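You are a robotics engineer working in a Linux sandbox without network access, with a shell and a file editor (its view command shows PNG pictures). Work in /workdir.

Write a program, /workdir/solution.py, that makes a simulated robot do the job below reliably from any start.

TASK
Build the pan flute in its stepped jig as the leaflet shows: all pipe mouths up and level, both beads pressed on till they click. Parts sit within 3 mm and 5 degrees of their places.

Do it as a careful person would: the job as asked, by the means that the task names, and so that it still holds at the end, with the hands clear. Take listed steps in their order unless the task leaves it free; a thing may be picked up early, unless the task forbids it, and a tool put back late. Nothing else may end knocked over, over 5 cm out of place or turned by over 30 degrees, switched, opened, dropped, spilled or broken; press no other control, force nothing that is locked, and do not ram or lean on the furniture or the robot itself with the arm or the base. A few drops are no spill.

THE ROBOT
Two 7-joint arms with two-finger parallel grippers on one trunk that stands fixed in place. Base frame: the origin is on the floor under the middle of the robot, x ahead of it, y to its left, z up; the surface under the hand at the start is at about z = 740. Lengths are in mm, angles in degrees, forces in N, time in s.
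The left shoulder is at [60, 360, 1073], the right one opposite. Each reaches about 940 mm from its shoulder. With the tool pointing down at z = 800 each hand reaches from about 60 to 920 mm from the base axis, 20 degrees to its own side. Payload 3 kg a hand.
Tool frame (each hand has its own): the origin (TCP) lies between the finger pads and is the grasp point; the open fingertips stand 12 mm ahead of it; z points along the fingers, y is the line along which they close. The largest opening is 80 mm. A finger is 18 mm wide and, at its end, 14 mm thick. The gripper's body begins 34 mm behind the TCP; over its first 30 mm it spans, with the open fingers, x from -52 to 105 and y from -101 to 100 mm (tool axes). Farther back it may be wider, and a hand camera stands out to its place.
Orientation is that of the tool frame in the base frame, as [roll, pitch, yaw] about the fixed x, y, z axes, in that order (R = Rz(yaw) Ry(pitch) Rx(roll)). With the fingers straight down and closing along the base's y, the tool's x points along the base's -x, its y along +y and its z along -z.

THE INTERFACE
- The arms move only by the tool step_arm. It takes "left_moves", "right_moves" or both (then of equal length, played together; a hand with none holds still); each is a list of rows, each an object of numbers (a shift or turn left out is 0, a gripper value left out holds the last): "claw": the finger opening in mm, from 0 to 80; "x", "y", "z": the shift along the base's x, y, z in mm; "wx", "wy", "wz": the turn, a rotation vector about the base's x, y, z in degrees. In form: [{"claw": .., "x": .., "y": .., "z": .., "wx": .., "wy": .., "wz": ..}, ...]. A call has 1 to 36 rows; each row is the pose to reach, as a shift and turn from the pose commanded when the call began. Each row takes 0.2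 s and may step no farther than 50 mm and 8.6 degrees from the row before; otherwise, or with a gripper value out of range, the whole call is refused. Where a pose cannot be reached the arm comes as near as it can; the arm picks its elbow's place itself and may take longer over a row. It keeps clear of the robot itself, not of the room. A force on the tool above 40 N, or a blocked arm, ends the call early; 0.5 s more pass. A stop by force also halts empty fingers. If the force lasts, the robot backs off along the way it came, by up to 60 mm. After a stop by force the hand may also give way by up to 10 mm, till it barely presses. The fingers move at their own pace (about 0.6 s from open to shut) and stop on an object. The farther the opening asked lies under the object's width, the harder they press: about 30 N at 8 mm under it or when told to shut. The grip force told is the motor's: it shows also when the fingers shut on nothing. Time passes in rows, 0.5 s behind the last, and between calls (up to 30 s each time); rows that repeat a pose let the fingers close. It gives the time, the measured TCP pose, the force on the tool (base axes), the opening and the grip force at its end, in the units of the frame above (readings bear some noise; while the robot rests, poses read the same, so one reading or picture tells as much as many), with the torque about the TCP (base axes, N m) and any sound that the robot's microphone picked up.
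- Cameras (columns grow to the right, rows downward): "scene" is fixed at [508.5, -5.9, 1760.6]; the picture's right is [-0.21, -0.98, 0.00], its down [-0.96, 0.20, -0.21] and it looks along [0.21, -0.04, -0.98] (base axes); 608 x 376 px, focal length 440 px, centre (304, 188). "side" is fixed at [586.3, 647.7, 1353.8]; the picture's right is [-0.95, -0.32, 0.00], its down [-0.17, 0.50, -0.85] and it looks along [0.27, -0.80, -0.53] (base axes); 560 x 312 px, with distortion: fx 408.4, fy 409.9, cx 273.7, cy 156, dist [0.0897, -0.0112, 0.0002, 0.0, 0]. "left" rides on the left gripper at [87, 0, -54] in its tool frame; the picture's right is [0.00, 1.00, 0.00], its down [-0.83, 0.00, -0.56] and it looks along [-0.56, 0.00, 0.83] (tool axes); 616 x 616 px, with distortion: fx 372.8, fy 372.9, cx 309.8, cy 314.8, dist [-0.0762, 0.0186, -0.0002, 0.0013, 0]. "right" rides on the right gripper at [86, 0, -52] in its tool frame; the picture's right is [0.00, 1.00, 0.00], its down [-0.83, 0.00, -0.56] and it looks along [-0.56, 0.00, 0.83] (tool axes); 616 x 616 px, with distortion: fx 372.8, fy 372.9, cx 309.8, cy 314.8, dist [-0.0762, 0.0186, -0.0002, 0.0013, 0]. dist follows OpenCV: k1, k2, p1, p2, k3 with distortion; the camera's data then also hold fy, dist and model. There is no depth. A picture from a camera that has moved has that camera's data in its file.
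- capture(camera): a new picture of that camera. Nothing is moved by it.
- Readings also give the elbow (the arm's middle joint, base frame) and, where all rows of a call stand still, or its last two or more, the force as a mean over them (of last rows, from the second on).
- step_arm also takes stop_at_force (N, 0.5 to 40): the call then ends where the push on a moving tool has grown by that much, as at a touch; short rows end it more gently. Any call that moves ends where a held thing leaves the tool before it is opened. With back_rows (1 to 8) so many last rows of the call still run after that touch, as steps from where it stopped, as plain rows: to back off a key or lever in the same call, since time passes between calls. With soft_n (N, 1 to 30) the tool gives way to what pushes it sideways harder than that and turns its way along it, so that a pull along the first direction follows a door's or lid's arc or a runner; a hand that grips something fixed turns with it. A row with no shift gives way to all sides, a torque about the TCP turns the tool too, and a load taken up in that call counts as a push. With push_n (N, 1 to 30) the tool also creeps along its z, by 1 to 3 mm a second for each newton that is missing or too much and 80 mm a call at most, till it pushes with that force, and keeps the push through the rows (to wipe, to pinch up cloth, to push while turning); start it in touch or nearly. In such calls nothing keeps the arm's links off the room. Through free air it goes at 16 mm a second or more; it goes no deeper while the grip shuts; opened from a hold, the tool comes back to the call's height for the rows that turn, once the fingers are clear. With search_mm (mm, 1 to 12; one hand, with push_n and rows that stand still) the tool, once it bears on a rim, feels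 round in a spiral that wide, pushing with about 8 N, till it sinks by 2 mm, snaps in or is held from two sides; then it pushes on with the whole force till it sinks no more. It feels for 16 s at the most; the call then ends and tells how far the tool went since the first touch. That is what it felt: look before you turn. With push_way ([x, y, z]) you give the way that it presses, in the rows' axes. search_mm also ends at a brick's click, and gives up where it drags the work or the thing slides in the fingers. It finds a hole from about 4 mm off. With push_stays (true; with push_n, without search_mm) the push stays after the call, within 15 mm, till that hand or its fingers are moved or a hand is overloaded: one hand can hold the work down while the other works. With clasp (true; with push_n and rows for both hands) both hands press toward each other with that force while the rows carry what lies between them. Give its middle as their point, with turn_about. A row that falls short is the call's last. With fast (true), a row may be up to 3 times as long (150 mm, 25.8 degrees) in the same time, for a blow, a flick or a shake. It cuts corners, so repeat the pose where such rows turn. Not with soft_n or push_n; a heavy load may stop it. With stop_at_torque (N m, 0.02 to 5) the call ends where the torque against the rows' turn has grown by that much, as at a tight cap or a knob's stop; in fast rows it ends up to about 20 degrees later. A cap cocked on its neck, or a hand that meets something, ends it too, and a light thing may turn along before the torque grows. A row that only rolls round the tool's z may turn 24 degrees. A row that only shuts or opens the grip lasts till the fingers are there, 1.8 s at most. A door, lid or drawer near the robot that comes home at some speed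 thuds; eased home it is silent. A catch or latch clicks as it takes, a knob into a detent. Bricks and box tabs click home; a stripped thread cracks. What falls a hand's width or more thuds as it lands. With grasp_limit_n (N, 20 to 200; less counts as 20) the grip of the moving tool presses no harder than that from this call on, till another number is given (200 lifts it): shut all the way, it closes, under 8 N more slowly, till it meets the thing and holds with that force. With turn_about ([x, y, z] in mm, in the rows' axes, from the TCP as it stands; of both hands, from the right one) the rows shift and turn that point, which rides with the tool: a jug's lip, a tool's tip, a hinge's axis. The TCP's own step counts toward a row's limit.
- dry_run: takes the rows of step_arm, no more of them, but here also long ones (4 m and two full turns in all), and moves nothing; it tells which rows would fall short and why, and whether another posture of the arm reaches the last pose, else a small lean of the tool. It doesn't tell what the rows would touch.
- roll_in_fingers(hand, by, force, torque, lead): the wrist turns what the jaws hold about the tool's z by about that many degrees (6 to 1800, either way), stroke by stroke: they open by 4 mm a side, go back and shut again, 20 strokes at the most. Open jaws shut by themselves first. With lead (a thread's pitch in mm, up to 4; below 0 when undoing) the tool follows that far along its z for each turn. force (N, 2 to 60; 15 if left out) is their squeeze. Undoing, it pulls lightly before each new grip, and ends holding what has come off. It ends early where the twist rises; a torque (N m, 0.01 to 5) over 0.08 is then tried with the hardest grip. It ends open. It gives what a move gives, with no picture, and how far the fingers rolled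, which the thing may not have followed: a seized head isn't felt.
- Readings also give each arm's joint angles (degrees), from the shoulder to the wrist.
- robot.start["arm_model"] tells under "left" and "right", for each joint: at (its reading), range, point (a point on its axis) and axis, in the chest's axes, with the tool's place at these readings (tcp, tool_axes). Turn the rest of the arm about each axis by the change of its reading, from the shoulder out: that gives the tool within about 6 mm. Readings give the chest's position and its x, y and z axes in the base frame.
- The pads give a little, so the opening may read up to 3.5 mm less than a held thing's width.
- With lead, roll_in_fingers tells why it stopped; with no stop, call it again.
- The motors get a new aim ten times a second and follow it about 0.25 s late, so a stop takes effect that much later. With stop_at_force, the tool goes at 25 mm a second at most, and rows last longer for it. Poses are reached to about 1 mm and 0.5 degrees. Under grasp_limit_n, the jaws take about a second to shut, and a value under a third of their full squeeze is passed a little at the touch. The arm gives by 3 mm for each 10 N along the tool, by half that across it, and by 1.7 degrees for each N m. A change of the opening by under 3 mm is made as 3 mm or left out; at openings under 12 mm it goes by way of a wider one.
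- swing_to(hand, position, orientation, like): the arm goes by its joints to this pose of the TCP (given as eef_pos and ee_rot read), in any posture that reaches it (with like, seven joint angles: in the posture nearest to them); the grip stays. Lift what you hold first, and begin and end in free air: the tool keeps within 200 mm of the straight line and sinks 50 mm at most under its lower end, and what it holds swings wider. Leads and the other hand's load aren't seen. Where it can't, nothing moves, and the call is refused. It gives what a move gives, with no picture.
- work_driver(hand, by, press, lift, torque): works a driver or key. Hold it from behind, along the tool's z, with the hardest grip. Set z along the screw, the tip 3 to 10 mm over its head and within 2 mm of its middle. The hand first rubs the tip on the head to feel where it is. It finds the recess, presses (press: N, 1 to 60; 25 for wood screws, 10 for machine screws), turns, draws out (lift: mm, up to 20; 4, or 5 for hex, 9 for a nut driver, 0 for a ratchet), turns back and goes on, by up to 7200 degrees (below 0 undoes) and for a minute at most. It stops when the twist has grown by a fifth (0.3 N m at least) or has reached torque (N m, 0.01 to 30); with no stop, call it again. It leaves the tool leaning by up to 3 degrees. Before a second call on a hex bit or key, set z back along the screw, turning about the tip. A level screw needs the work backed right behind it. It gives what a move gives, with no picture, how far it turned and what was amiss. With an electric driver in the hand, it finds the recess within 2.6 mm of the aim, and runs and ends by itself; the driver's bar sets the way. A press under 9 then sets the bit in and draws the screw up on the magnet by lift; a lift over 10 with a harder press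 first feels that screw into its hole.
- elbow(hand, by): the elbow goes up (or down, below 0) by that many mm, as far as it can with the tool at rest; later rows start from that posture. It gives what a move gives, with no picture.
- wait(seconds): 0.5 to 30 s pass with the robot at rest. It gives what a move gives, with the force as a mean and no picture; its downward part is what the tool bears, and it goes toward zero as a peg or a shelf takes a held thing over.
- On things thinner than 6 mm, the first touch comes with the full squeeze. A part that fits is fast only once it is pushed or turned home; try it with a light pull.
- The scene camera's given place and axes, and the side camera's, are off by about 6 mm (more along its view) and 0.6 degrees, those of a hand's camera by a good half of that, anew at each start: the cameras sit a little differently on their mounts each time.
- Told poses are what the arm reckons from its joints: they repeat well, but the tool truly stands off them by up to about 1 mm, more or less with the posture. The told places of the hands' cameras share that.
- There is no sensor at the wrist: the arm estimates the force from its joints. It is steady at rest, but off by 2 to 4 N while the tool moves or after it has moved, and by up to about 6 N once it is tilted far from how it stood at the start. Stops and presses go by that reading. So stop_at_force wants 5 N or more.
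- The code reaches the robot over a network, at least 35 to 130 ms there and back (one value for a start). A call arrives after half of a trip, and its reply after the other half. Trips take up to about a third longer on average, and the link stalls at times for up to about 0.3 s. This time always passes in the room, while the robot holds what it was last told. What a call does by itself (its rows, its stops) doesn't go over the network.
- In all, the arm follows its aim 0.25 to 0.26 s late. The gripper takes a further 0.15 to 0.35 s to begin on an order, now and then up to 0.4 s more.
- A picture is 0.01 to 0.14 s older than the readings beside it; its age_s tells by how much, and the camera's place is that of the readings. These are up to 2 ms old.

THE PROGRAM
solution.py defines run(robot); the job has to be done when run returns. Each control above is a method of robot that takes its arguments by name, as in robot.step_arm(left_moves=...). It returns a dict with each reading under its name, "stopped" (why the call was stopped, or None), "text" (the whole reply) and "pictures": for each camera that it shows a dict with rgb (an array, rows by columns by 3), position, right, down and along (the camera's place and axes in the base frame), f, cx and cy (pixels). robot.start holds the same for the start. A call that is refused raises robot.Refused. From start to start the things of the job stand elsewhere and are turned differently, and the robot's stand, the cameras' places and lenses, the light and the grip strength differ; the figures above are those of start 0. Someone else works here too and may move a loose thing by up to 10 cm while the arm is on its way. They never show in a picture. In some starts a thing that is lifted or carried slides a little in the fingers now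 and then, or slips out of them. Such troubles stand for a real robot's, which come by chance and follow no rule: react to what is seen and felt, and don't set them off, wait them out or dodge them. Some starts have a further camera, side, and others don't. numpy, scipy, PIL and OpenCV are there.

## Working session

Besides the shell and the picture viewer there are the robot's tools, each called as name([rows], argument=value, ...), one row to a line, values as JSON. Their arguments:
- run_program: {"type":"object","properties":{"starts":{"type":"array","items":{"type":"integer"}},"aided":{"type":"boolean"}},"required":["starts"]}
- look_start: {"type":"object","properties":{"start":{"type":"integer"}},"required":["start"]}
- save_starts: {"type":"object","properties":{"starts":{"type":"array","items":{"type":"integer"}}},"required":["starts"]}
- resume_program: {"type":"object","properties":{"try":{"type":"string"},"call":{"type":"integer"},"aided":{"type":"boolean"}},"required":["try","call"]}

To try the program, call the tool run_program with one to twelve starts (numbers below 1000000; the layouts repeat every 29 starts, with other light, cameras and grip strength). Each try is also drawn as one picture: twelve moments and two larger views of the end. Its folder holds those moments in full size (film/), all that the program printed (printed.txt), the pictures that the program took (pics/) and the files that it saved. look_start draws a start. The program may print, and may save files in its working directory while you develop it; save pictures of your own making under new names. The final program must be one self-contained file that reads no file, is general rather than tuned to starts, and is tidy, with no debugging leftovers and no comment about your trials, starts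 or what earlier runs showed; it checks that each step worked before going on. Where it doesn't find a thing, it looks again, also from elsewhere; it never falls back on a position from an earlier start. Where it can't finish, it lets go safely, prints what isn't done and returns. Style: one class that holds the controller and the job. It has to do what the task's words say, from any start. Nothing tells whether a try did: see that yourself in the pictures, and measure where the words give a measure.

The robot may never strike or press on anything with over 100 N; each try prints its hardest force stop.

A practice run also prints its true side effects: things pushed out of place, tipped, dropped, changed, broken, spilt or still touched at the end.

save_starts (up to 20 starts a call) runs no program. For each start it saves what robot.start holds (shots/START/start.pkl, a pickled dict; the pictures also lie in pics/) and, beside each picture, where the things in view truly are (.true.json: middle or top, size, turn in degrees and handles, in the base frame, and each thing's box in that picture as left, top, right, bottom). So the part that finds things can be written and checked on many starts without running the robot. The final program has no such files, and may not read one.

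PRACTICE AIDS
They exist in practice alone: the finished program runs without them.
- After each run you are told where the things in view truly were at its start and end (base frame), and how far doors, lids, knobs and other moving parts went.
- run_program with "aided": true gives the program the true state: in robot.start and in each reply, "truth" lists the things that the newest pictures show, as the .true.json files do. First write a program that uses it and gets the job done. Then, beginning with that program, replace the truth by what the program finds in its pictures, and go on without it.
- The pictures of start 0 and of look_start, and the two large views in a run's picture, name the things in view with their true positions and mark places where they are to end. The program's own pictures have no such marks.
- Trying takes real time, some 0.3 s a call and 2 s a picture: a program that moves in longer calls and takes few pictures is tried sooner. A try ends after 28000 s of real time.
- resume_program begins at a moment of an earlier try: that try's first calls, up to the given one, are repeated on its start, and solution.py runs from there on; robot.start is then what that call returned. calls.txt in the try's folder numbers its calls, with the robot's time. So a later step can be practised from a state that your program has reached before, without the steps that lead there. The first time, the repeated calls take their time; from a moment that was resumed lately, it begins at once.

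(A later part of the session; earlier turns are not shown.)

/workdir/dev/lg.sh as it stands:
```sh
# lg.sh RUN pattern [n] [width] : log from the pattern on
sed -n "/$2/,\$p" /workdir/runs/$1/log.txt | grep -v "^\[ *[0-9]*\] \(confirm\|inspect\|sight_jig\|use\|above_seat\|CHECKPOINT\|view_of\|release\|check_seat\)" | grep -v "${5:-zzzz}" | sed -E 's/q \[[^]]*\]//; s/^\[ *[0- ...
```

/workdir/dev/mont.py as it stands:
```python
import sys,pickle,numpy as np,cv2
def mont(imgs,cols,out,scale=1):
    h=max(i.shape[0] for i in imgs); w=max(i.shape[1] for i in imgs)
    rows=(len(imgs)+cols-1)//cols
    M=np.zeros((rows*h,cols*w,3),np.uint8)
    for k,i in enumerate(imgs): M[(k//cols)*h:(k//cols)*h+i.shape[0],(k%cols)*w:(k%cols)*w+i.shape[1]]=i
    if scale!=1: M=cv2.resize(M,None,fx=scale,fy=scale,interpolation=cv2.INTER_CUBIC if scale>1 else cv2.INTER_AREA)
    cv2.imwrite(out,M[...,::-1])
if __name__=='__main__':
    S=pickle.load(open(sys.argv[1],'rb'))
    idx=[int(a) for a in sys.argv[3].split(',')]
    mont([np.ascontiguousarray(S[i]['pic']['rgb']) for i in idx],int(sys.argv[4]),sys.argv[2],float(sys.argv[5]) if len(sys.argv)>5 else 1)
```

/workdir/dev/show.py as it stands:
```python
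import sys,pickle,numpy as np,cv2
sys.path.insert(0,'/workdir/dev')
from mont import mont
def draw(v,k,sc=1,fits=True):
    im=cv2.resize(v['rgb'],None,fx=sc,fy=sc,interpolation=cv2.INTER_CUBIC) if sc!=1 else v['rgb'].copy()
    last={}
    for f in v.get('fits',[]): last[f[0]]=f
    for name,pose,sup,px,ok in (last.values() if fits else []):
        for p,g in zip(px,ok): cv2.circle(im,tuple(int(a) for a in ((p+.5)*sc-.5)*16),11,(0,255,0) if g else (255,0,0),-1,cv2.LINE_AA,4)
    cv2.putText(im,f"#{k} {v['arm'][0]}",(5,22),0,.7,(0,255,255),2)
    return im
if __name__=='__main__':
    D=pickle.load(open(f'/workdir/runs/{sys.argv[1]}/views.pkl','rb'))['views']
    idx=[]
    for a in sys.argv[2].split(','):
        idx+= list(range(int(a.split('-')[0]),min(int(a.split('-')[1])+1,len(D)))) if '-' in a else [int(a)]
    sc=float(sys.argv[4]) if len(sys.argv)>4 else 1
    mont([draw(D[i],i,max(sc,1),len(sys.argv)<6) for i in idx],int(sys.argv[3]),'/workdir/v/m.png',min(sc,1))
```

run_program(starts=[201,205,209,210,216,223], aided=true)

```text
start 201: the program ran to its end; ended at 759 s after 473 calls; force stops 0; side effects: none; picture: runs/021_start201/film.png
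truly, at the start (base frame, mm): pegged flute bar middle [591.0, -210.0, 767.0], turned 103.0 degrees; upper flute bar middle [672.0, -406.0, 747.0], turned -21.0 degrees; flute pipe middle [785.0, -2.0, 812.0], turned -90.0 degrees; flute pipe middle [635.0, -2.0, 805.0], turned -90.0 degrees; flute pipe middle [760.0, 42.0, 798.0], turned -90.0 degrees; flute pipe middle [660.0, 42.0, 795.0], turned -90.0 degrees; flute pipe middle [735.0, -2.0, 790.0], turned -90.0 degrees; flute pipe middle [685.0, -2.0, 785.0], turned -90.0 degrees; flute pipe middle [710.0, 42.0, 780.0], turned -90.0 degrees; locking bead middle [851.0, -159.0, 749.0], turned 80.0 degrees; locking bead middle [617.0, -64.0, 749.0], turned 12.0 degrees; teal gift box left front ear middle [613.0, 236.0, 741.0], turned to -0.0 degrees (shut 90.0, open 0.0); teal gift box wall top middle [715.0, 207.0, 741.0], turned to -0.0 degrees (shut 90.0, open 0.0); teal gift box inner wall middle [715.0, 178.0, 741.0], turned to -0.0 degrees (shut 90.0, open 0.0); teal gift box left side middle [613.0, 333.0, 741.0], turned to -0.0 degrees (shut 90.0, open 0.0); teal gift box front wall middle [715.0, 236.0, 741.0], turned to -0.0 degrees (shut 90.0, open 0.0)
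truly, at the end (base frame, mm): pegged flute bar middle [613.0, -216.0, 767.0], turned 89.0 degrees; upper flute bar middle [688.0, -254.0, 753.0], turned 77.0 degrees; flute pipe middle [636.0, -187.0, 748.0], turned 179.0 degrees; flute pipe middle [681.0, -182.0, 756.0], turned -15.0 degrees; flute pipe middle [660.0, -191.0, 748.0], turned -171.0 degrees; flute pipe middle [706.0, -50.0, 748.0], turned 112.0 degrees; flute pipe middle [739.0, -207.0, 760.0], turned 177.0 degrees; flute pipe middle [855.0, -114.0, 748.0], turned -25.0 degrees; flute pipe middle [759.0, -48.0, 776.0], turned -110.0 degrees; locking bead middle [852.0, -161.0, 749.0], turned 82.0 degrees; locking bead middle [710.0, -101.0, 749.0], turned 1.0 degrees; leaflet middle [1054.0, -101.0, 873.0], turned -80.0 degrees
truly, parts that move: teal gift box left front ear turns from 90 (shut) to 0 (open) degrees: -0 at the start, -0 to -0 on the way, -0 at the end; teal gift box wall top turns from 90 (shut) to 0 (open) degrees: -0 at the start, -0 to -0 on the way, -0 at the end; teal gift box inner wall turns from 90 (shut) to 0 (open) degrees: -0 at the start, -0 to -0 on the way, -0 at the end; teal gift box left side turns from 90 (shut) to 0 (open) degrees: -0 at the start, -0 to -0 on the way, -0 at the end; teal gift box front wall turns from 90 (shut) to 0 (open) degrees: -0 at the start, -0 to -0 on the way, -0 at the end; teal gift box right front ear turns from 90 (shut) to 0 (open) degrees: -0 at the start, -0 to -0 on the way, -0 at the end
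TROUBLE t=97 n=47 pegged bar : the pegged bar does not go into its place
empty_hand t=99..113 right
move_aside t=113..134 pegged bar
move_aside t=134..154 pegged bar
move_aside t=154..175 pegged bar
move_aside t=175..195 pegged bar
move_aside t=195..215 pegged bar
move_aside t=215..235 pegged bar
move_aside t=235..256 pegged bar
move_aside t=256..276 pegged bar
move_aside t=276..296 pegged bar
move_aside t=296..316 pegged bar
move_aside t=316..337 pegged bar
move_aside t=337..357 pegged bar
move_aside t=357..377 pegged bar
move_aside t=377..397 pegged bar
TROUBLE t=408 n=272 pegged bar : the pegged bar slipped out of the fingers
seek t=410..432 pegged bar
move_aside t=432..459 pegged bar
move_aside t=459..479 pegged bar
TROUBLE t=681 n=435 second bead : the hand met something on its way down
real 978 clock 758.5 clicks 0 leaflets 2

start 205: the program ran to its end; ended at 331 s after 169 calls; force stops 0; side effects: flute orange on the floor; flute blue on the floor; picture: runs/021_start205/film.png
truly, at the start (base frame, mm): pegged flute bar middle [588.0, -242.0, 767.0], turned -102.0 degrees; upper flute bar middle [767.0, -328.0, 747.0], turned 47.0 degrees; flute pipe middle [785.0, 48.0, 812.0], turned -90.0 degrees; flute pipe middle [635.0, 48.0, 805.0], turned -90.0 degrees; flute pipe middle [760.0, 92.0, 798.0], turned -90.0 degrees; flute pipe middle [660.0, 92.0, 795.0], turned -90.0 degrees; flute pipe middle [735.0, 48.0, 790.0], turned -90.0 degrees; flute pipe middle [685.0, 48.0, 785.0], turned -90.0 degrees; flute pipe middle [710.0, 92.0, 780.0], turned -90.0 degrees; locking bead middle [658.0, -77.0, 749.0], turned -22.0 degrees; locking bead middle [690.0, -155.0, 749.0], turned -169.0 degrees; teal gift box left front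 ear middle [613.0, 286.0, 741.0], turned to -0.0 degrees (shut 90.0, open 0.0); teal gift box inner wall middle [715.0, 229.0, 741.0], turned to -0.0 degrees (shut 90.0, open 0.0); teal gift box wall top middle [715.0, 257.0, 741.0], turned to -0.0 degrees (shut 90.0, open 0.0); teal gift box front wall middle [715.0, 286.0, 741.0], turned to -0.0 degrees (shut 90.0, open 0.0); teal gift box left side middle [613.0, 383.0, 741.0], turned to -0.0 degrees (shut 90.0, open 0.0)
truly, at the end (base frame, mm): pegged flute bar middle [764.0, -135.0, 859.0], turned -90.0 degrees; upper flute bar middle [900.0, -204.0, 747.0], turned 95.0 degrees; flute pipe middle [785.0, 47.0, 813.0], turned -92.0 degrees; flute pipe middle [523.0, -584.0, 13.0], turned -71.0 degrees; flute pipe middle [600.0, -3.0, 748.0], turned -104.0 degrees; flute pipe middle [660.0, 92.0, 795.0], turned -90.0 degrees; flute pipe middle [735.0, 48.0, 790.0], turned -91.0 degrees; flute pipe middle [467.0, -742.0, 13.0], turned 23.0 degrees; flute pipe middle [732.0, 8.0, 748.0], turned -90.0 degrees; locking bead middle [168.0, -80.0, 55.0], turned 68.0 degrees; locking bead middle [726.0, -28.0, 761.0], turned 52.0 degrees; leaflet middle [1036.0, -164.0, 873.0], turned -76.0 degrees
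truly, parts that move: teal gift box left front ear turns from 90 (shut) to 0 (open) degrees: -0 at the start, -0 to -0 on the way, -0 at the end; teal gift box inner wall turns from 90 (shut) to 0 (open) degrees: -0 at the start, -0 to -0 on the way, -0 at the end; teal gift box wall top turns from 90 (shut) to 0 (open) degrees: -0 at the start, -0 to -0 on the way, -0 at the end; teal gift box front wall turns from 90 (shut) to 0 (open) degrees: -0 at the start, -0 to -0 on the way, -0 at the end; teal gift box left side turns from 90 (shut) to 0 (open) degrees: -0 at the start, -0 to -0 on the way, -0 at the end; teal gift box right front ear turns from 90 (shut) to 0 (open) degrees: -0 at the start, -0 to -0 on the way, -0 at the end
TROUBLE t=71 n=39 red pipe : no clear way for the hand
TROUBLE t=86 n=48 orange pipe : no clear way for the hand
TROUBLE t=145 n=76 green pipe : no clear way for the hand
TROUBLE t=145 n=76 teal pipe : no clear way for the hand
TROUBLE t=160 n=84 blue pipe : no clear way for the hand
real 473 clock 330.7 clicks 0 leaflets 2

start 209: the program ran to its end; ended at 326 s after 188 calls; force stops 0; side effects: flute orange on the floor; flute bead0 on the floor; picture: runs/021_start209/film.png
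truly, at the start (base frame, mm): pegged flute bar middle [658.0, -214.0, 767.0], turned 178.0 degrees; upper flute bar middle [650.0, -288.0, 747.0], turned 5.0 degrees; flute pipe middle [785.0, 148.0, 812.0], turned -90.0 degrees; flute pipe middle [635.0, 148.0, 805.0], turned -90.0 degrees; flute pipe middle [760.0, 192.0, 798.0], turned -90.0 degrees; flute pipe middle [660.0, 192.0, 795.0], turned -90.0 degrees; flute pipe middle [735.0, 148.0, 790.0], turned -90.0 degrees; flute pipe middle [685.0, 148.0, 785.0], turned -90.0 degrees; flute pipe middle [710.0, 192.0, 780.0], turned -90.0 degrees; locking bead middle [566.0, -24.0, 749.0], turned -163.0 degrees; locking bead middle [652.0, 30.0, 749.0], turned -101.0 degrees; teal gift box left front ear middle [613.0, 386.0, 741.0], turned to -0.0 degrees (shut 90.0, open 0.0)
truly, at the end (base frame, mm): pegged flute bar middle [765.0, -35.0, 859.0], turned -90.0 degrees; upper flute bar middle [702.0, -240.0, 747.0], turned 119.0 degrees; flute pipe middle [763.0, 107.0, 808.0], turned -90.0 degrees; flute pipe middle [282.0, 187.0, 13.0], turned 62.0 degrees; flute pipe middle [740.0, 13.0, 806.0], turned -100.0 degrees; flute pipe middle [660.0, 192.0, 795.0], turned -84.0 degrees; flute pipe middle [735.0, 148.0, 790.0], turned -90.0 degrees; flute pipe middle [675.0, 77.0, 780.0], turned -84.0 degrees; flute pipe middle [885.0, 118.0, 748.0], turned 1.0 degrees; locking bead middle [72.0, -82.0, 14.0], turned -48.0 degrees; locking bead middle [652.0, 30.0, 749.0], turned -101.0 degrees; leaflet middle [1088.0, -15.0, 873.0], turned -88.0 degrees
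truly, parts that move: teal gift box left front ear turns from 90 (shut) to 0 (open) degrees: -0 at the start, -0 to -0 on the way, -0 at the end; teal gift box inner wall turns from 90 (shut) to 0 (open) degrees: -0 at the start, -0 to -0 on the way, -0 at the end; teal gift box wall top turns from 90 (shut) to 0 (open) degrees: -0 at the start, -0 to -0 on the way, -0 at the end; teal gift box front wall turns from 90 (shut) to 0 (open) degrees: -0 at the start, -0 to -0 on the way, -0 at the end; teal gift box right front ear turns from 90 (shut) to 0 (open) degrees: -0 at the start, -0 to -0 on the way, -0 at the end
TROUBLE t=164 n=94 green pipe : the green pipe slipped out of the fingers
TROUBLE t=172 n=99 teal pipe : the hand met something on its way down
TROUBLE t=225 n=134 first bead : the hand met something on its way down
real 366 clock 325.8 clicks 0 leaflets 2

start 210: the program ran to its end; ended at 289 s after 169 calls; force stops 0; side effects: none; picture: runs/021_start210/film.png
truly, at the start (base frame, mm): pegged flute bar middle [439.0, 153.0, 767.0], turned 12.0 degrees; upper flute bar middle [267.0, 129.0, 747.0], turned -84.0 degrees; flute pipe middle [698.0, 15.0, 812.0], turned 180.0 degrees; flute pipe middle [698.0, 165.0, 805.0], turned 180.0 degrees; flute pipe middle [742.0, 40.0, 798.0], turned 180.0 degrees; flute pipe middle [742.0, 140.0, 795.0], turned 180.0 degrees; flute pipe middle [698.0, 65.0, 790.0], turned 180.0 degrees; flute pipe middle [698.0, 115.0, 785.0], turned 180.0 degrees; flute pipe middle [742.0, 90.0, 780.0], turned 180.0 degrees; locking bead middle [534.0, -72.0, 749.0], turned -53.0 degrees; locking bead middle [657.0, -91.0, 749.0], turned -168.0 degrees; leaflet middle [600.0, -258.0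, 873.0], turned -170.0 degrees
truly, at the end (base frame, mm): pegged flute bar middle [515.0, 35.0, 859.0], turned 0.0 degrees; upper flute bar middle [476.0, -45.0, 747.0], turned -169.0 degrees; flute pipe middle [672.0, -73.0, 748.0], turned -148.0 degrees; flute pipe middle [513.0, 178.0, 748.0], turned -107.0 degrees; flute pipe middle [616.0, -83.0, 748.0], turned -180.0 degrees; flute pipe middle [720.0, 109.0, 826.0], turned 161.0 degrees; flute pipe middle [698.0, 65.0, 790.0], turned 180.0 degrees; flute pipe middle [698.0, 115.0, 785.0], turned 180.0 degrees; flute pipe middle [742.0, 90.0, 780.0], turned 180.0 degrees; locking bead middle [379.0, 193.0, 750.0], turned 55.0 degrees; locking bead middle [657.0, -91.0, 749.0], turned -168.0 degrees; leaflet middle [600.0, -258.0, 873.0], turned -170.0 degrees; teal gift box inner wall middle [879.0, 85.0, 741.0], turned to -0.0 degrees (shut 90.0, open 0.0); teal gift box wall top middle [907.0, 85.0, 741.0], turned to -0.0 degrees (shut 90.0, open 0.0)
truly, parts that move: teal gift box inner wall turns from 90 (shut) to 0 (open) degrees: -0 at the start, -0 to -0 on the way, -0 at the end; teal gift box wall top turns from 90 (shut) to 0 (open) degrees: -0 at the start, -0 to -0 on the way, -0 at the end; teal gift box left front ear turns from 90 (shut) to 0 (open) degrees: -0 at the start, -0 to -0 on the way, -0 at the end; teal gift box front wall turns from 90 (shut) to 0 (open) degrees: -0 at the start, -0 to -0 on the way, -0 at the end; teal gift box right front ear turns from 90 (shut) to 0 (open) degrees: -0 at the start, -0 to -0 on the way, -0 at the end
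TROUBLE t=155 n=95 teal pipe : the hand met something on its way down
TROUBLE t=160 n=97 blue pipe : the hand fell short
TROUBLE t=164 n=100 purple pipe : the purple pipe is not where it was
TROUBLE t=171 n=105 first bead : the hand met something on its way down
real 347 clock 289.1 clicks 0 leaflets 2

start 216: the program ran to its end; ended at 322 s after 193 calls; force stops 0; side effects: none; picture: runs/021_start216/film.png
truly, at the start (base frame, mm): pegged flute bar middle [685.0, -228.0, 767.0], turned 127.0 degrees; upper flute bar middle [746.0, -364.0, 747.0], turned 0.0 degrees; flute pipe middle [835.0, 48.0, 812.0], turned -90.0 degrees; flute pipe middle [685.0, 48.0, 805.0], turned -90.0 degrees; flute pipe middle [810.0, 92.0, 798.0], turned -90.0 degrees; flute pipe middle [710.0, 92.0, 795.0], turned -90.0 degrees; flute pipe middle [785.0, 48.0, 790.0], turned -90.0 degrees; flute pipe middle [735.0, 48.0, 785.0], turned -90.0 degrees; flute pipe middle [760.0, 92.0, 780.0], turned -90.0 degrees; locking bead middle [634.0, -20.0, 749.0], turned 98.0 degrees; locking bead middle [604.0, -372.0, 749.0], turned 107.0 degrees; teal gift box left front ear middle [663.0, 286.0, 741.0], turned to -0.0 degrees (shut 90.0, open 0.0); teal gift box inner wall middle [765.0, 228.0, 741.0], turned to -0.0 degrees (shut 90.0, open 0.0); teal gift box wall top middle [765.0, 257.0, 741.0], turned to -0.0 degrees (shut 90.0, open 0.0); teal gift box front wall middle [765.0, 286.0, 741.0], turned to -0.0 degrees (shut 90.0, open 0.0); teal gift box left side middle [663.0, 383.0, 741.0], turned to -0.0 degrees (shut 90.0, open 0.0)
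truly, at the end (base frame, mm): pegged flute bar middle [814.0, -135.0, 859.0], turned 90.0 degrees; upper flute bar middle [937.0, -212.0, 747.0], turned 61.0 degrees; flute pipe middle [849.0, 10.0, 808.0], turned -60.0 degrees; flute pipe middle [923.0, 26.0, 748.0], turned -40.0 degrees; flute pipe middle [810.0, 92.0, 798.0], turned -90.0 degrees; flute pipe middle [788.0, 16.0, 748.0], turned -88.0 degrees; flute pipe middle [663.0, -152.0, 748.0], turned 80.0 degrees; flute pipe middle [712.0, -85.0, 748.0], turned -162.0 degrees; flute pipe middle [770.0, 43.0, 784.0], turned 176.0 degrees; locking bead middle [734.0, -30.0, 749.0], turned 43.0 degrees; locking bead middle [696.0, -306.0, 749.0], turned 127.0 degrees; leaflet middle [1106.0, -95.0, 873.0], turned -90.0 degrees
truly, parts that move: teal gift box left front ear turns from 90 (shut) to 0 (open) degrees: -0 at the start, -0 to -0 on the way, -0 at the end; teal gift box inner wall turns from 90 (shut) to 0 (open) degrees: -0 at the start, -0 to -0 on the way, -0 at the end; teal gift box wall top turns from 90 (shut) to 0 (open) degrees: -0 at the start, -0 to -0 on the way, -0 at the end; teal gift box front wall turns from 90 (shut) to 0 (open) degrees: -0 at the start, -0 to -0 on the way, -0 at the end; teal gift box left side turns from 90 (shut) to 0 (open) degrees: -0 at the start, -0 to -0 on the way, -0 at the end; teal gift box right front ear turns from 90 (shut) to 0 (open) degrees: -0 at the start, -0 to -0 on the way, -0 at the end
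TROUBLE t=116 n=65 yellow pipe : the hand met something on its way down
real 386 clock 322.2 clicks 0 leaflets 2

start 223: the program ran to its end; ended at 347 s after 192 calls; force stops 0; side effects: none; picture: runs/021_start223/film.png
truly, at the start (base frame, mm): pegged flute bar middle [654.0, -268.0, 767.0], turned -2.0 degrees; upper flute bar middle [701.0, -169.0, 747.0], turned 3.0 degrees; flute pipe middle [785.0, 198.0, 812.0], turned -90.0 degrees; flute pipe middle [635.0, 198.0, 805.0], turned -90.0 degrees; flute pipe middle [760.0, 242.0, 798.0], turned -90.0 degrees; flute pipe middle [660.0, 242.0, 795.0], turned -90.0 degrees; flute pipe middle [735.0, 198.0, 790.0], turned -90.0 degrees; flute pipe middle [685.0, 198.0, 785.0], turned -90.0 degrees; flute pipe middle [710.0, 242.0, 780.0], turned -90.0 degrees; locking bead middle [664.0, 120.0, 749.0], turned 74.0 degrees; locking bead middle [632.0, -8.0, 749.0], turned 120.0 degrees
truly, at the end (base frame, mm): pegged flute bar middle [766.0, 15.0, 859.0], turned 90.0 degrees; upper flute bar middle [603.0, -90.0, 759.0], turned 139.0 degrees; flute pipe middle [849.0, 37.0, 748.0], turned -166.0 degrees; flute pipe middle [710.0, 33.0, 748.0], turned -1.0 degrees; flute pipe middle [657.0, -40.0, 748.0], turned 22.0 degrees; flute pipe middle [673.0, 141.0, 748.0], turned 55.0 degrees; flute pipe middle [654.0, -115.0, 748.0], turned -86.0 degrees; flute pipe middle [683.0, 91.0, 756.0], turned -23.0 degrees; flute pipe middle [648.0, 130.0, 757.0], turned 110.0 degrees; locking bead middle [657.0, 117.0, 749.0], turned 40.0 degrees; locking bead middle [625.0, -11.0, 749.0], turned 123.0 degrees; leaflet middle [1028.0, 101.0, 873.0], turned -85.0 degrees
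truly, parts that move: teal gift box inner wall turns from 90 (shut) to 0 (open) degrees: -0 at the start, -0 to -0 on the way, -0 at the end; teal gift box left front ear turns from 90 (shut) to 0 (open) degrees: -0 at the start, -0 to -0 on the way, -0 at the end; teal gift box wall top turns from 90 (shut) to 0 (open) degrees: -0 at the start, -0 to -0 on the way, -0 at the end; teal gift box front wall turns from 90 (shut) to 0 (open) degrees: -0 at the start, -0 to -0 on the way, -0 at the end; teal gift box right front ear turns from 90 (shut) to 0 (open) degrees: -0 at the start, -0 to -0 on the way, -0 at the end; teal gift box left side turns from 90 (shut) to 0 (open) degrees: -0 at the start, -0 to -0 on the way, -0 at the end
TROUBLE t=260 n=150 first bead : the first bead is not where it was
TROUBLE t=274 n=154 second bead : the second bead is not where it was
real 384 clock 346.9 clicks 0 leaflets 2
```

```bash
cd /workdir; sh dev/lg.sh 021_start201 "pick pegged" 52 185 "^park\|lean\|TRUE\|^travel\|look"
```

```text
pick pegged bar 
park left
travel right [ 587.2 -189. 809.1] 37
 play r n=24 claw=37 t=41.9 at [ 587. -189. 809.] err [-0.2 0. -0.1 0.1 0.1 0.1] F [-1.3, -1.5, 0.1] gap 36.7 0.0 
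 fit pegged bar [5] sup 0.77 n 294 at [ 591.4 -209.9 738.9] 102.6 d [-0.34 -0.4 -1.21 -0.02 0.06 -0.02] 0.1s
 play r n=1 t=42.9 at [ 586.9 -189.4 799.5] err [0.1 0. 0.4 0.2 0. 0.1] F [-1.0, 0.0, 0.2] gap 36.7 0.1 
 play r n=10 {'saf': 8} t=45.5 at [ 586.8 -189.7 752.6] err [-0. -0.3 -0.3 0.2 0. 0. ] F [-0.8, -0.4, 1.3] gap 36.7 0.1 
 fit pegged bar [6] sup 0.77 n 232 at [ 591. -209.7 738.9] 102.5 d [-0.34 0.22 0.03 0.07 -0. -0.09] 0.1s
 play r n=3 claw=0 t=47.3 at [ 586.9 -189.8 752.5] err [ 0.1 -0.4 -0.4 0.2 0. 0.1] F [-1.2, -0.7, 2.1] gap 27.4 43.2 
 play r n=5 t=49.0 at [ 587. -189.7 807.5] err [ 0.2 -0.3 -0. 0.2 0.2 0. ] F [-0.1, -0.9, 1.0] gap 27.4 44.4 
 fit pegged bar [7] sup 0.85 n 215 at [ 591.3 -209.6 793.7] 102.5 d [ 0.07 0.02 0.14 -0.06 -0.06 -0.07] 0.0s
 fit pegged bar [7] sup 0.85 n 215 at [ 591.3 -209.6 793.7] 102.5 d [ 0.07 0.02 0.14 -0.1 -0.06 -0.07] 0.0s
seat right
travel right [ 733.4 -165.3 867.6]
 play r n=12 t=52.3 at [ 733.4 -165. 867.2] err [ 0. 0.3 -0.4 -0.1 0.2 -0.1] F [-1.8, -1.4, 2.6] gap 27.4 43.9 
 fit pegged bar [8] sup 0.74 n 215 at [ 733.3 -185.4 853.5] 89.7 d [ 0.05 -0. 0.15 0.02 -0.06 -0.05] 0.0s
 fit pegged bar [8] sup 0.74 n 215 at [ 733.3 -185.4 853.5] 89.7 d [ 0.05 0. 0.15 0.03 -0.06 -0.05] 0.0s
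 fit whole [8] sup 0.87 n 153 at [ 765.1 -185.3 738.8] -90.2 d [-0.46 -0.19 -1.06 0.03 0.02 -0.04] 0.0s
 play r n=4 t=54.0 at [ 765.1 -164.9 865. ] err [-0.1 0. 0.5 -0.2 0.2 -0.1] F [-0.3, -1.5, 0.0] gap 27.4 43.7 
 fit pegged bar [9] sup 0.79 n 215 at [ 765. -185.3 851.3] 89.7 d [ 0.07 -0.01 0.15 -0.02 -0.05 -0.04] 0.0s
 fit pegged bar [9] sup 0.79 n 215 at [ 765. -185.3 851.3] 89.7 d [ 0.07 -0.01 0.16 -0.05 -0.05 -0.04] 0.0s
 fit whole [9] sup 0.99 n 72 at [ 767.5 -185.4 736.8] -90.2 d [ 0. 2.3 -1.97 0.04 -0.08 -0.04] 0.0s
 play r n=1 t=55.2 at [ 766.8 -164.2 856.3] err [-0.7 0.7 0.8 0. 0.3 -0. ] F [-1.0, -1.6, 0.4] gap 27.4 43.8 
 play r n=5 {'saf': 16} t=56.9 at [ 767.8 -164.5 851.1] err [ 0.3 0.4 12.6 0. -0.5 0.3] F [-2.2, -0.8, 0.4] gap 27.4 43.7 {'stopped in row 5 (right hand)': "the force on the tool change
 fit pegged bar [10] sup 0.81 n 215 at [ 768. -184.9 837.4] 90.1 d [ 0.06 0.02 0.14 0.08 -0.14 -0.08] 0.0s
 fit pegged bar [10] sup 0.81 n 215 at [ 768. -184.9 837.4] 90.1 d [ 0.06 0.02 0.14 0.14 -0.14 -0.08] 0.0s
 play r n=2 t=58.1 at [ 767.7 -164.7 862.9] err [ 0.2 0.2 0.4 -0.2 0.6 -0.3] F [-2.1, -1.3, -0.3] gap 27.4 44.2 
 fit pegged bar [11] sup 0.82 n 215 at [ 767.4 -185.1 849.2] 89.4 d [ 0.06 -0.02 0.14 0.08 -0.12 -0.04] 0.0s
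 fit pegged bar [11] sup 0.82 n 215 at [ 767.4 -185.1 849.2] 89.4 d [ 0.06 -0.01 0.14 0.14 -0.12 -0.04] 0.0s
 fit whole [11] sup 1.00 n 72 at [ 769.4 -185.6 734.5] -90.5 d [ 0.01 1.82 -2.32 0.03 -0.07 -0.25] 0.0s
 play r n=1 t=59.1 at [ 769.2 -164.8 859.7] err [-0.2 0.1 -0.5 -0. 0.5 0. ] F [-1.2, 0.2, 1.4] gap 27.4 44.2 
 fit pegged bar [12] sup 0.79 n 215 at [ 768.9 -185.2 846. ] 89.6 d [ 0.07 -0. 0.15 0.04 -0.11 -0.06] 0.0s
 fit pegged bar [12] sup 0.79 n 215 at [ 768.9 -185.2 846. ] 89.6 d [ 0.07 -0. 0.15 0.06 -0.11 -0.06] 0.0s
 fit whole [12] sup 0.98 n 71 at [ 770.9 -185.7 731.4] -90.4 d [ 0. 1.49 -3.07 0.02 -0.06 0.07] 0.0s
 play r n=2 t=60.4 at [ 771.2 -164.8 851.4] err [ 0.4 0.1 1.3 0. 0.5 -0.1] F [0.2, -1.8, 4.1] gap 27.4 43.6 
 play r n=5 {'saf': 16} t=62.0 at [ 771.5 -165. 851.3] err [ 0.7 -0.1 18.2 -0.1 0.2 -0.1] F [0.9, -1.5, 1.9] gap 27.4 44.1 {'stopped in row 4 (right hand)': "the force on the tool chang
 fit pegged bar [13] sup 0.78 n 214 at [ 771.3 -185.4 837.6] 89.5 d [ 0.07 0.03 0.11 0.01 -0.53 -0.08] 0.0s
 fit pegged bar [13] sup 0.78 n 214 at [ 771.3 -185.4 837.6] 89.5 d [ 0.07 0.03 0.11 0.02 -0.53 -0.08] 0.0s
 play r n=3 {'push_n': 14, 'search_mm': 4, 'push_way': [0, 0, -1]} t=73.8 at [ 765.5 -165.6 843.9] err [-6. -0.6 -7.4 -1.3 -0.1 0.1] F [-2.2, 1.2, 3.8] gap 27.5 44.3 {'the right tool we
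 fit pegged bar [14] sup 0.76 n 207 at [ 765.4 -185.8 830.6] 89.8 d [-0.09 0.01 -0.33 0.01 -1.84 -0.26] 0.0s
 fit pegged bar [14] sup 0.75 n 207 at [ 765.4 -185.8 830.6] 89.8 d [-0.09 0.01 -0.34 0.04 -1.86 -0.26] 0.0s
 play r n=2 t=75.1 at [ 771.4 -165.3 856.4] err [ 0.6 -0.4 -0.7 0. -0.1 0.2] F [-0.2, -1.3, 0.5] gap 27.5 43.8 
 fit pegged bar [15] sup 0.79 n 208 at [ 771.3 -185.2 842.5] 89.6 d [-0.02 -0.01 -0.31 -0.09 -2.16 0.14] 0.0s
 fit pegged bar [15] sup 0.78 n 208 at [ 771.3 -185.2 842.5] 89.6 d [-0.02 -0.02 -0.33 -0.13 -2.19 0.14] 0.0s
 fit whole [15] sup 0.58 n 71 at [ 771.9 -185.6 729.7] -90.8 d [ 0. 0.97 -1.71 0.02 0.05 -0.36] 0.0s
 play r n=1 t=76.1 at [ 772.2 -165.3 854.9] err [ 0.3 -0.2 -0. 0.1 0.1 -0.3] F [-1.0, -0.6, -1.4] gap 27.5 43.7 
 fit pegged bar [16] sup 0.80 n 208 at [ 771.8 -185.6 841.7] 89.0 d [-0.03 -0.02 -0.33 -0.13 -2.17 0.14] 0.0s
 fit pegged bar [16] sup 0.80 n 208 at [ 771.8 -185.6 841.7] 89.0 d [-0.03 -0.03 -0.34 -0.21 -2.19 0.14] 0.0s
 fit whole [16] sup 0.60 n 72 at [ 772.3 -185.6 729. ] -90.9 d [ 0. 0.37 -0.72 0.01 0.03 -0.13] 0.0s
 play r n=1 t=77.2 at [ 773.1 -164.9 850.9] err [ 0.8 0.2 3.7 0.1 -0.1 -0.1] F [-3.5, -1.8, 8.5] gap 27.5 44.3 
 play r n=6 {'saf': 16} t=78.7 at [ 773.4 -164.7 850.6] err [ 1.1 0.4 20.4 0.2 -0.4 -0.1] F [-0.4, -0.6, 2.3] gap 27.5 44.1 {'stopped in row 5 (right hand)': "the force on the tool chan
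 fit pegged bar [17] sup 0.77 n 208 at [ 773.2 -184.9 837.6] 89.1 d [-0.06 0.02 -0.58 0.1 -2.16 0.05] 0.0s
```

```bash
cd /workdir; python dev/show.py 021_start201 8,9,11 3 1; grep -h "fit whole" runs/018_*/log.txt runs/020_*/log.txt | awk '{for(i=1;i<=NF;i++) if($i=="n") print $(i+1)}' | sort -n | awk '{a[NR]=$1} END{print NR,a[1],a[5],a[10],a[20],a[40],a[int(NR/2)]}'; sh dev/lg.sh 021_start201 "t=11[0-9]" 400 185 | grep "plan\|move_aside\|set_down\|fit pegged" | head -14
```

```text
293 0 0 0 108 239 496
 fit pegged bar [20] sup 0.79 n 307 at [ 616.5 -215.6 738.9] 89.9 d [ 1.2 0.23 -1.13 0.03 0.18 0.86] 0.0s
plan pegged bar 91holds [ 772.1 -185.4 821. ] 16
move_aside pegged bar
plan pegged bar 559holds [ 616.5 -215.6 738.9] 0
plan -> 
plan pegged bar 559holds [..] 40
plan -> 
 fit pegged bar [21] sup 0.84 n 406 at [ 616.9 -215.2 738.6] 90.1 d [ 0.44 0.33 -0.3 0.29 -0.06 0.14] 0.0s
 fit pegged bar [22] sup 0.81 n 284 at [ 616.8 -214.9 739. ] 90.1 d [-0.11 0.27 0.46 -0.13 0.1 0.05] 0.0s
 fit pegged bar [23] sup 0.82 n 285 at [ 618.1 -215.2 794.3] 90.1 d [-0.42 -0.06 0.01 0.32 -0.38 -0.05] 0.0s
 fit pegged bar [23] sup 0.82 n 285 at [ 618.1 -215.1 794.3] 90.1 d [-0.45 -0.05 0.04 0.35 -0.42 -0.06] 0.0s
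set_down right [..]
 fit pegged bar [24] sup 0.83 n 285 at [ 615.8 -216.1 779.7] 89.1 d [-0.47 0.07 0.3 0.46 -0.62 -0.03] 0.0s
 fit pegged bar [24] sup 0.85 n 285 at [ 615.9 -215.9 779.6] 89.1 d [-0.51 0.17 0.52 0.61 -0.87 -0.05] 0.0s
```

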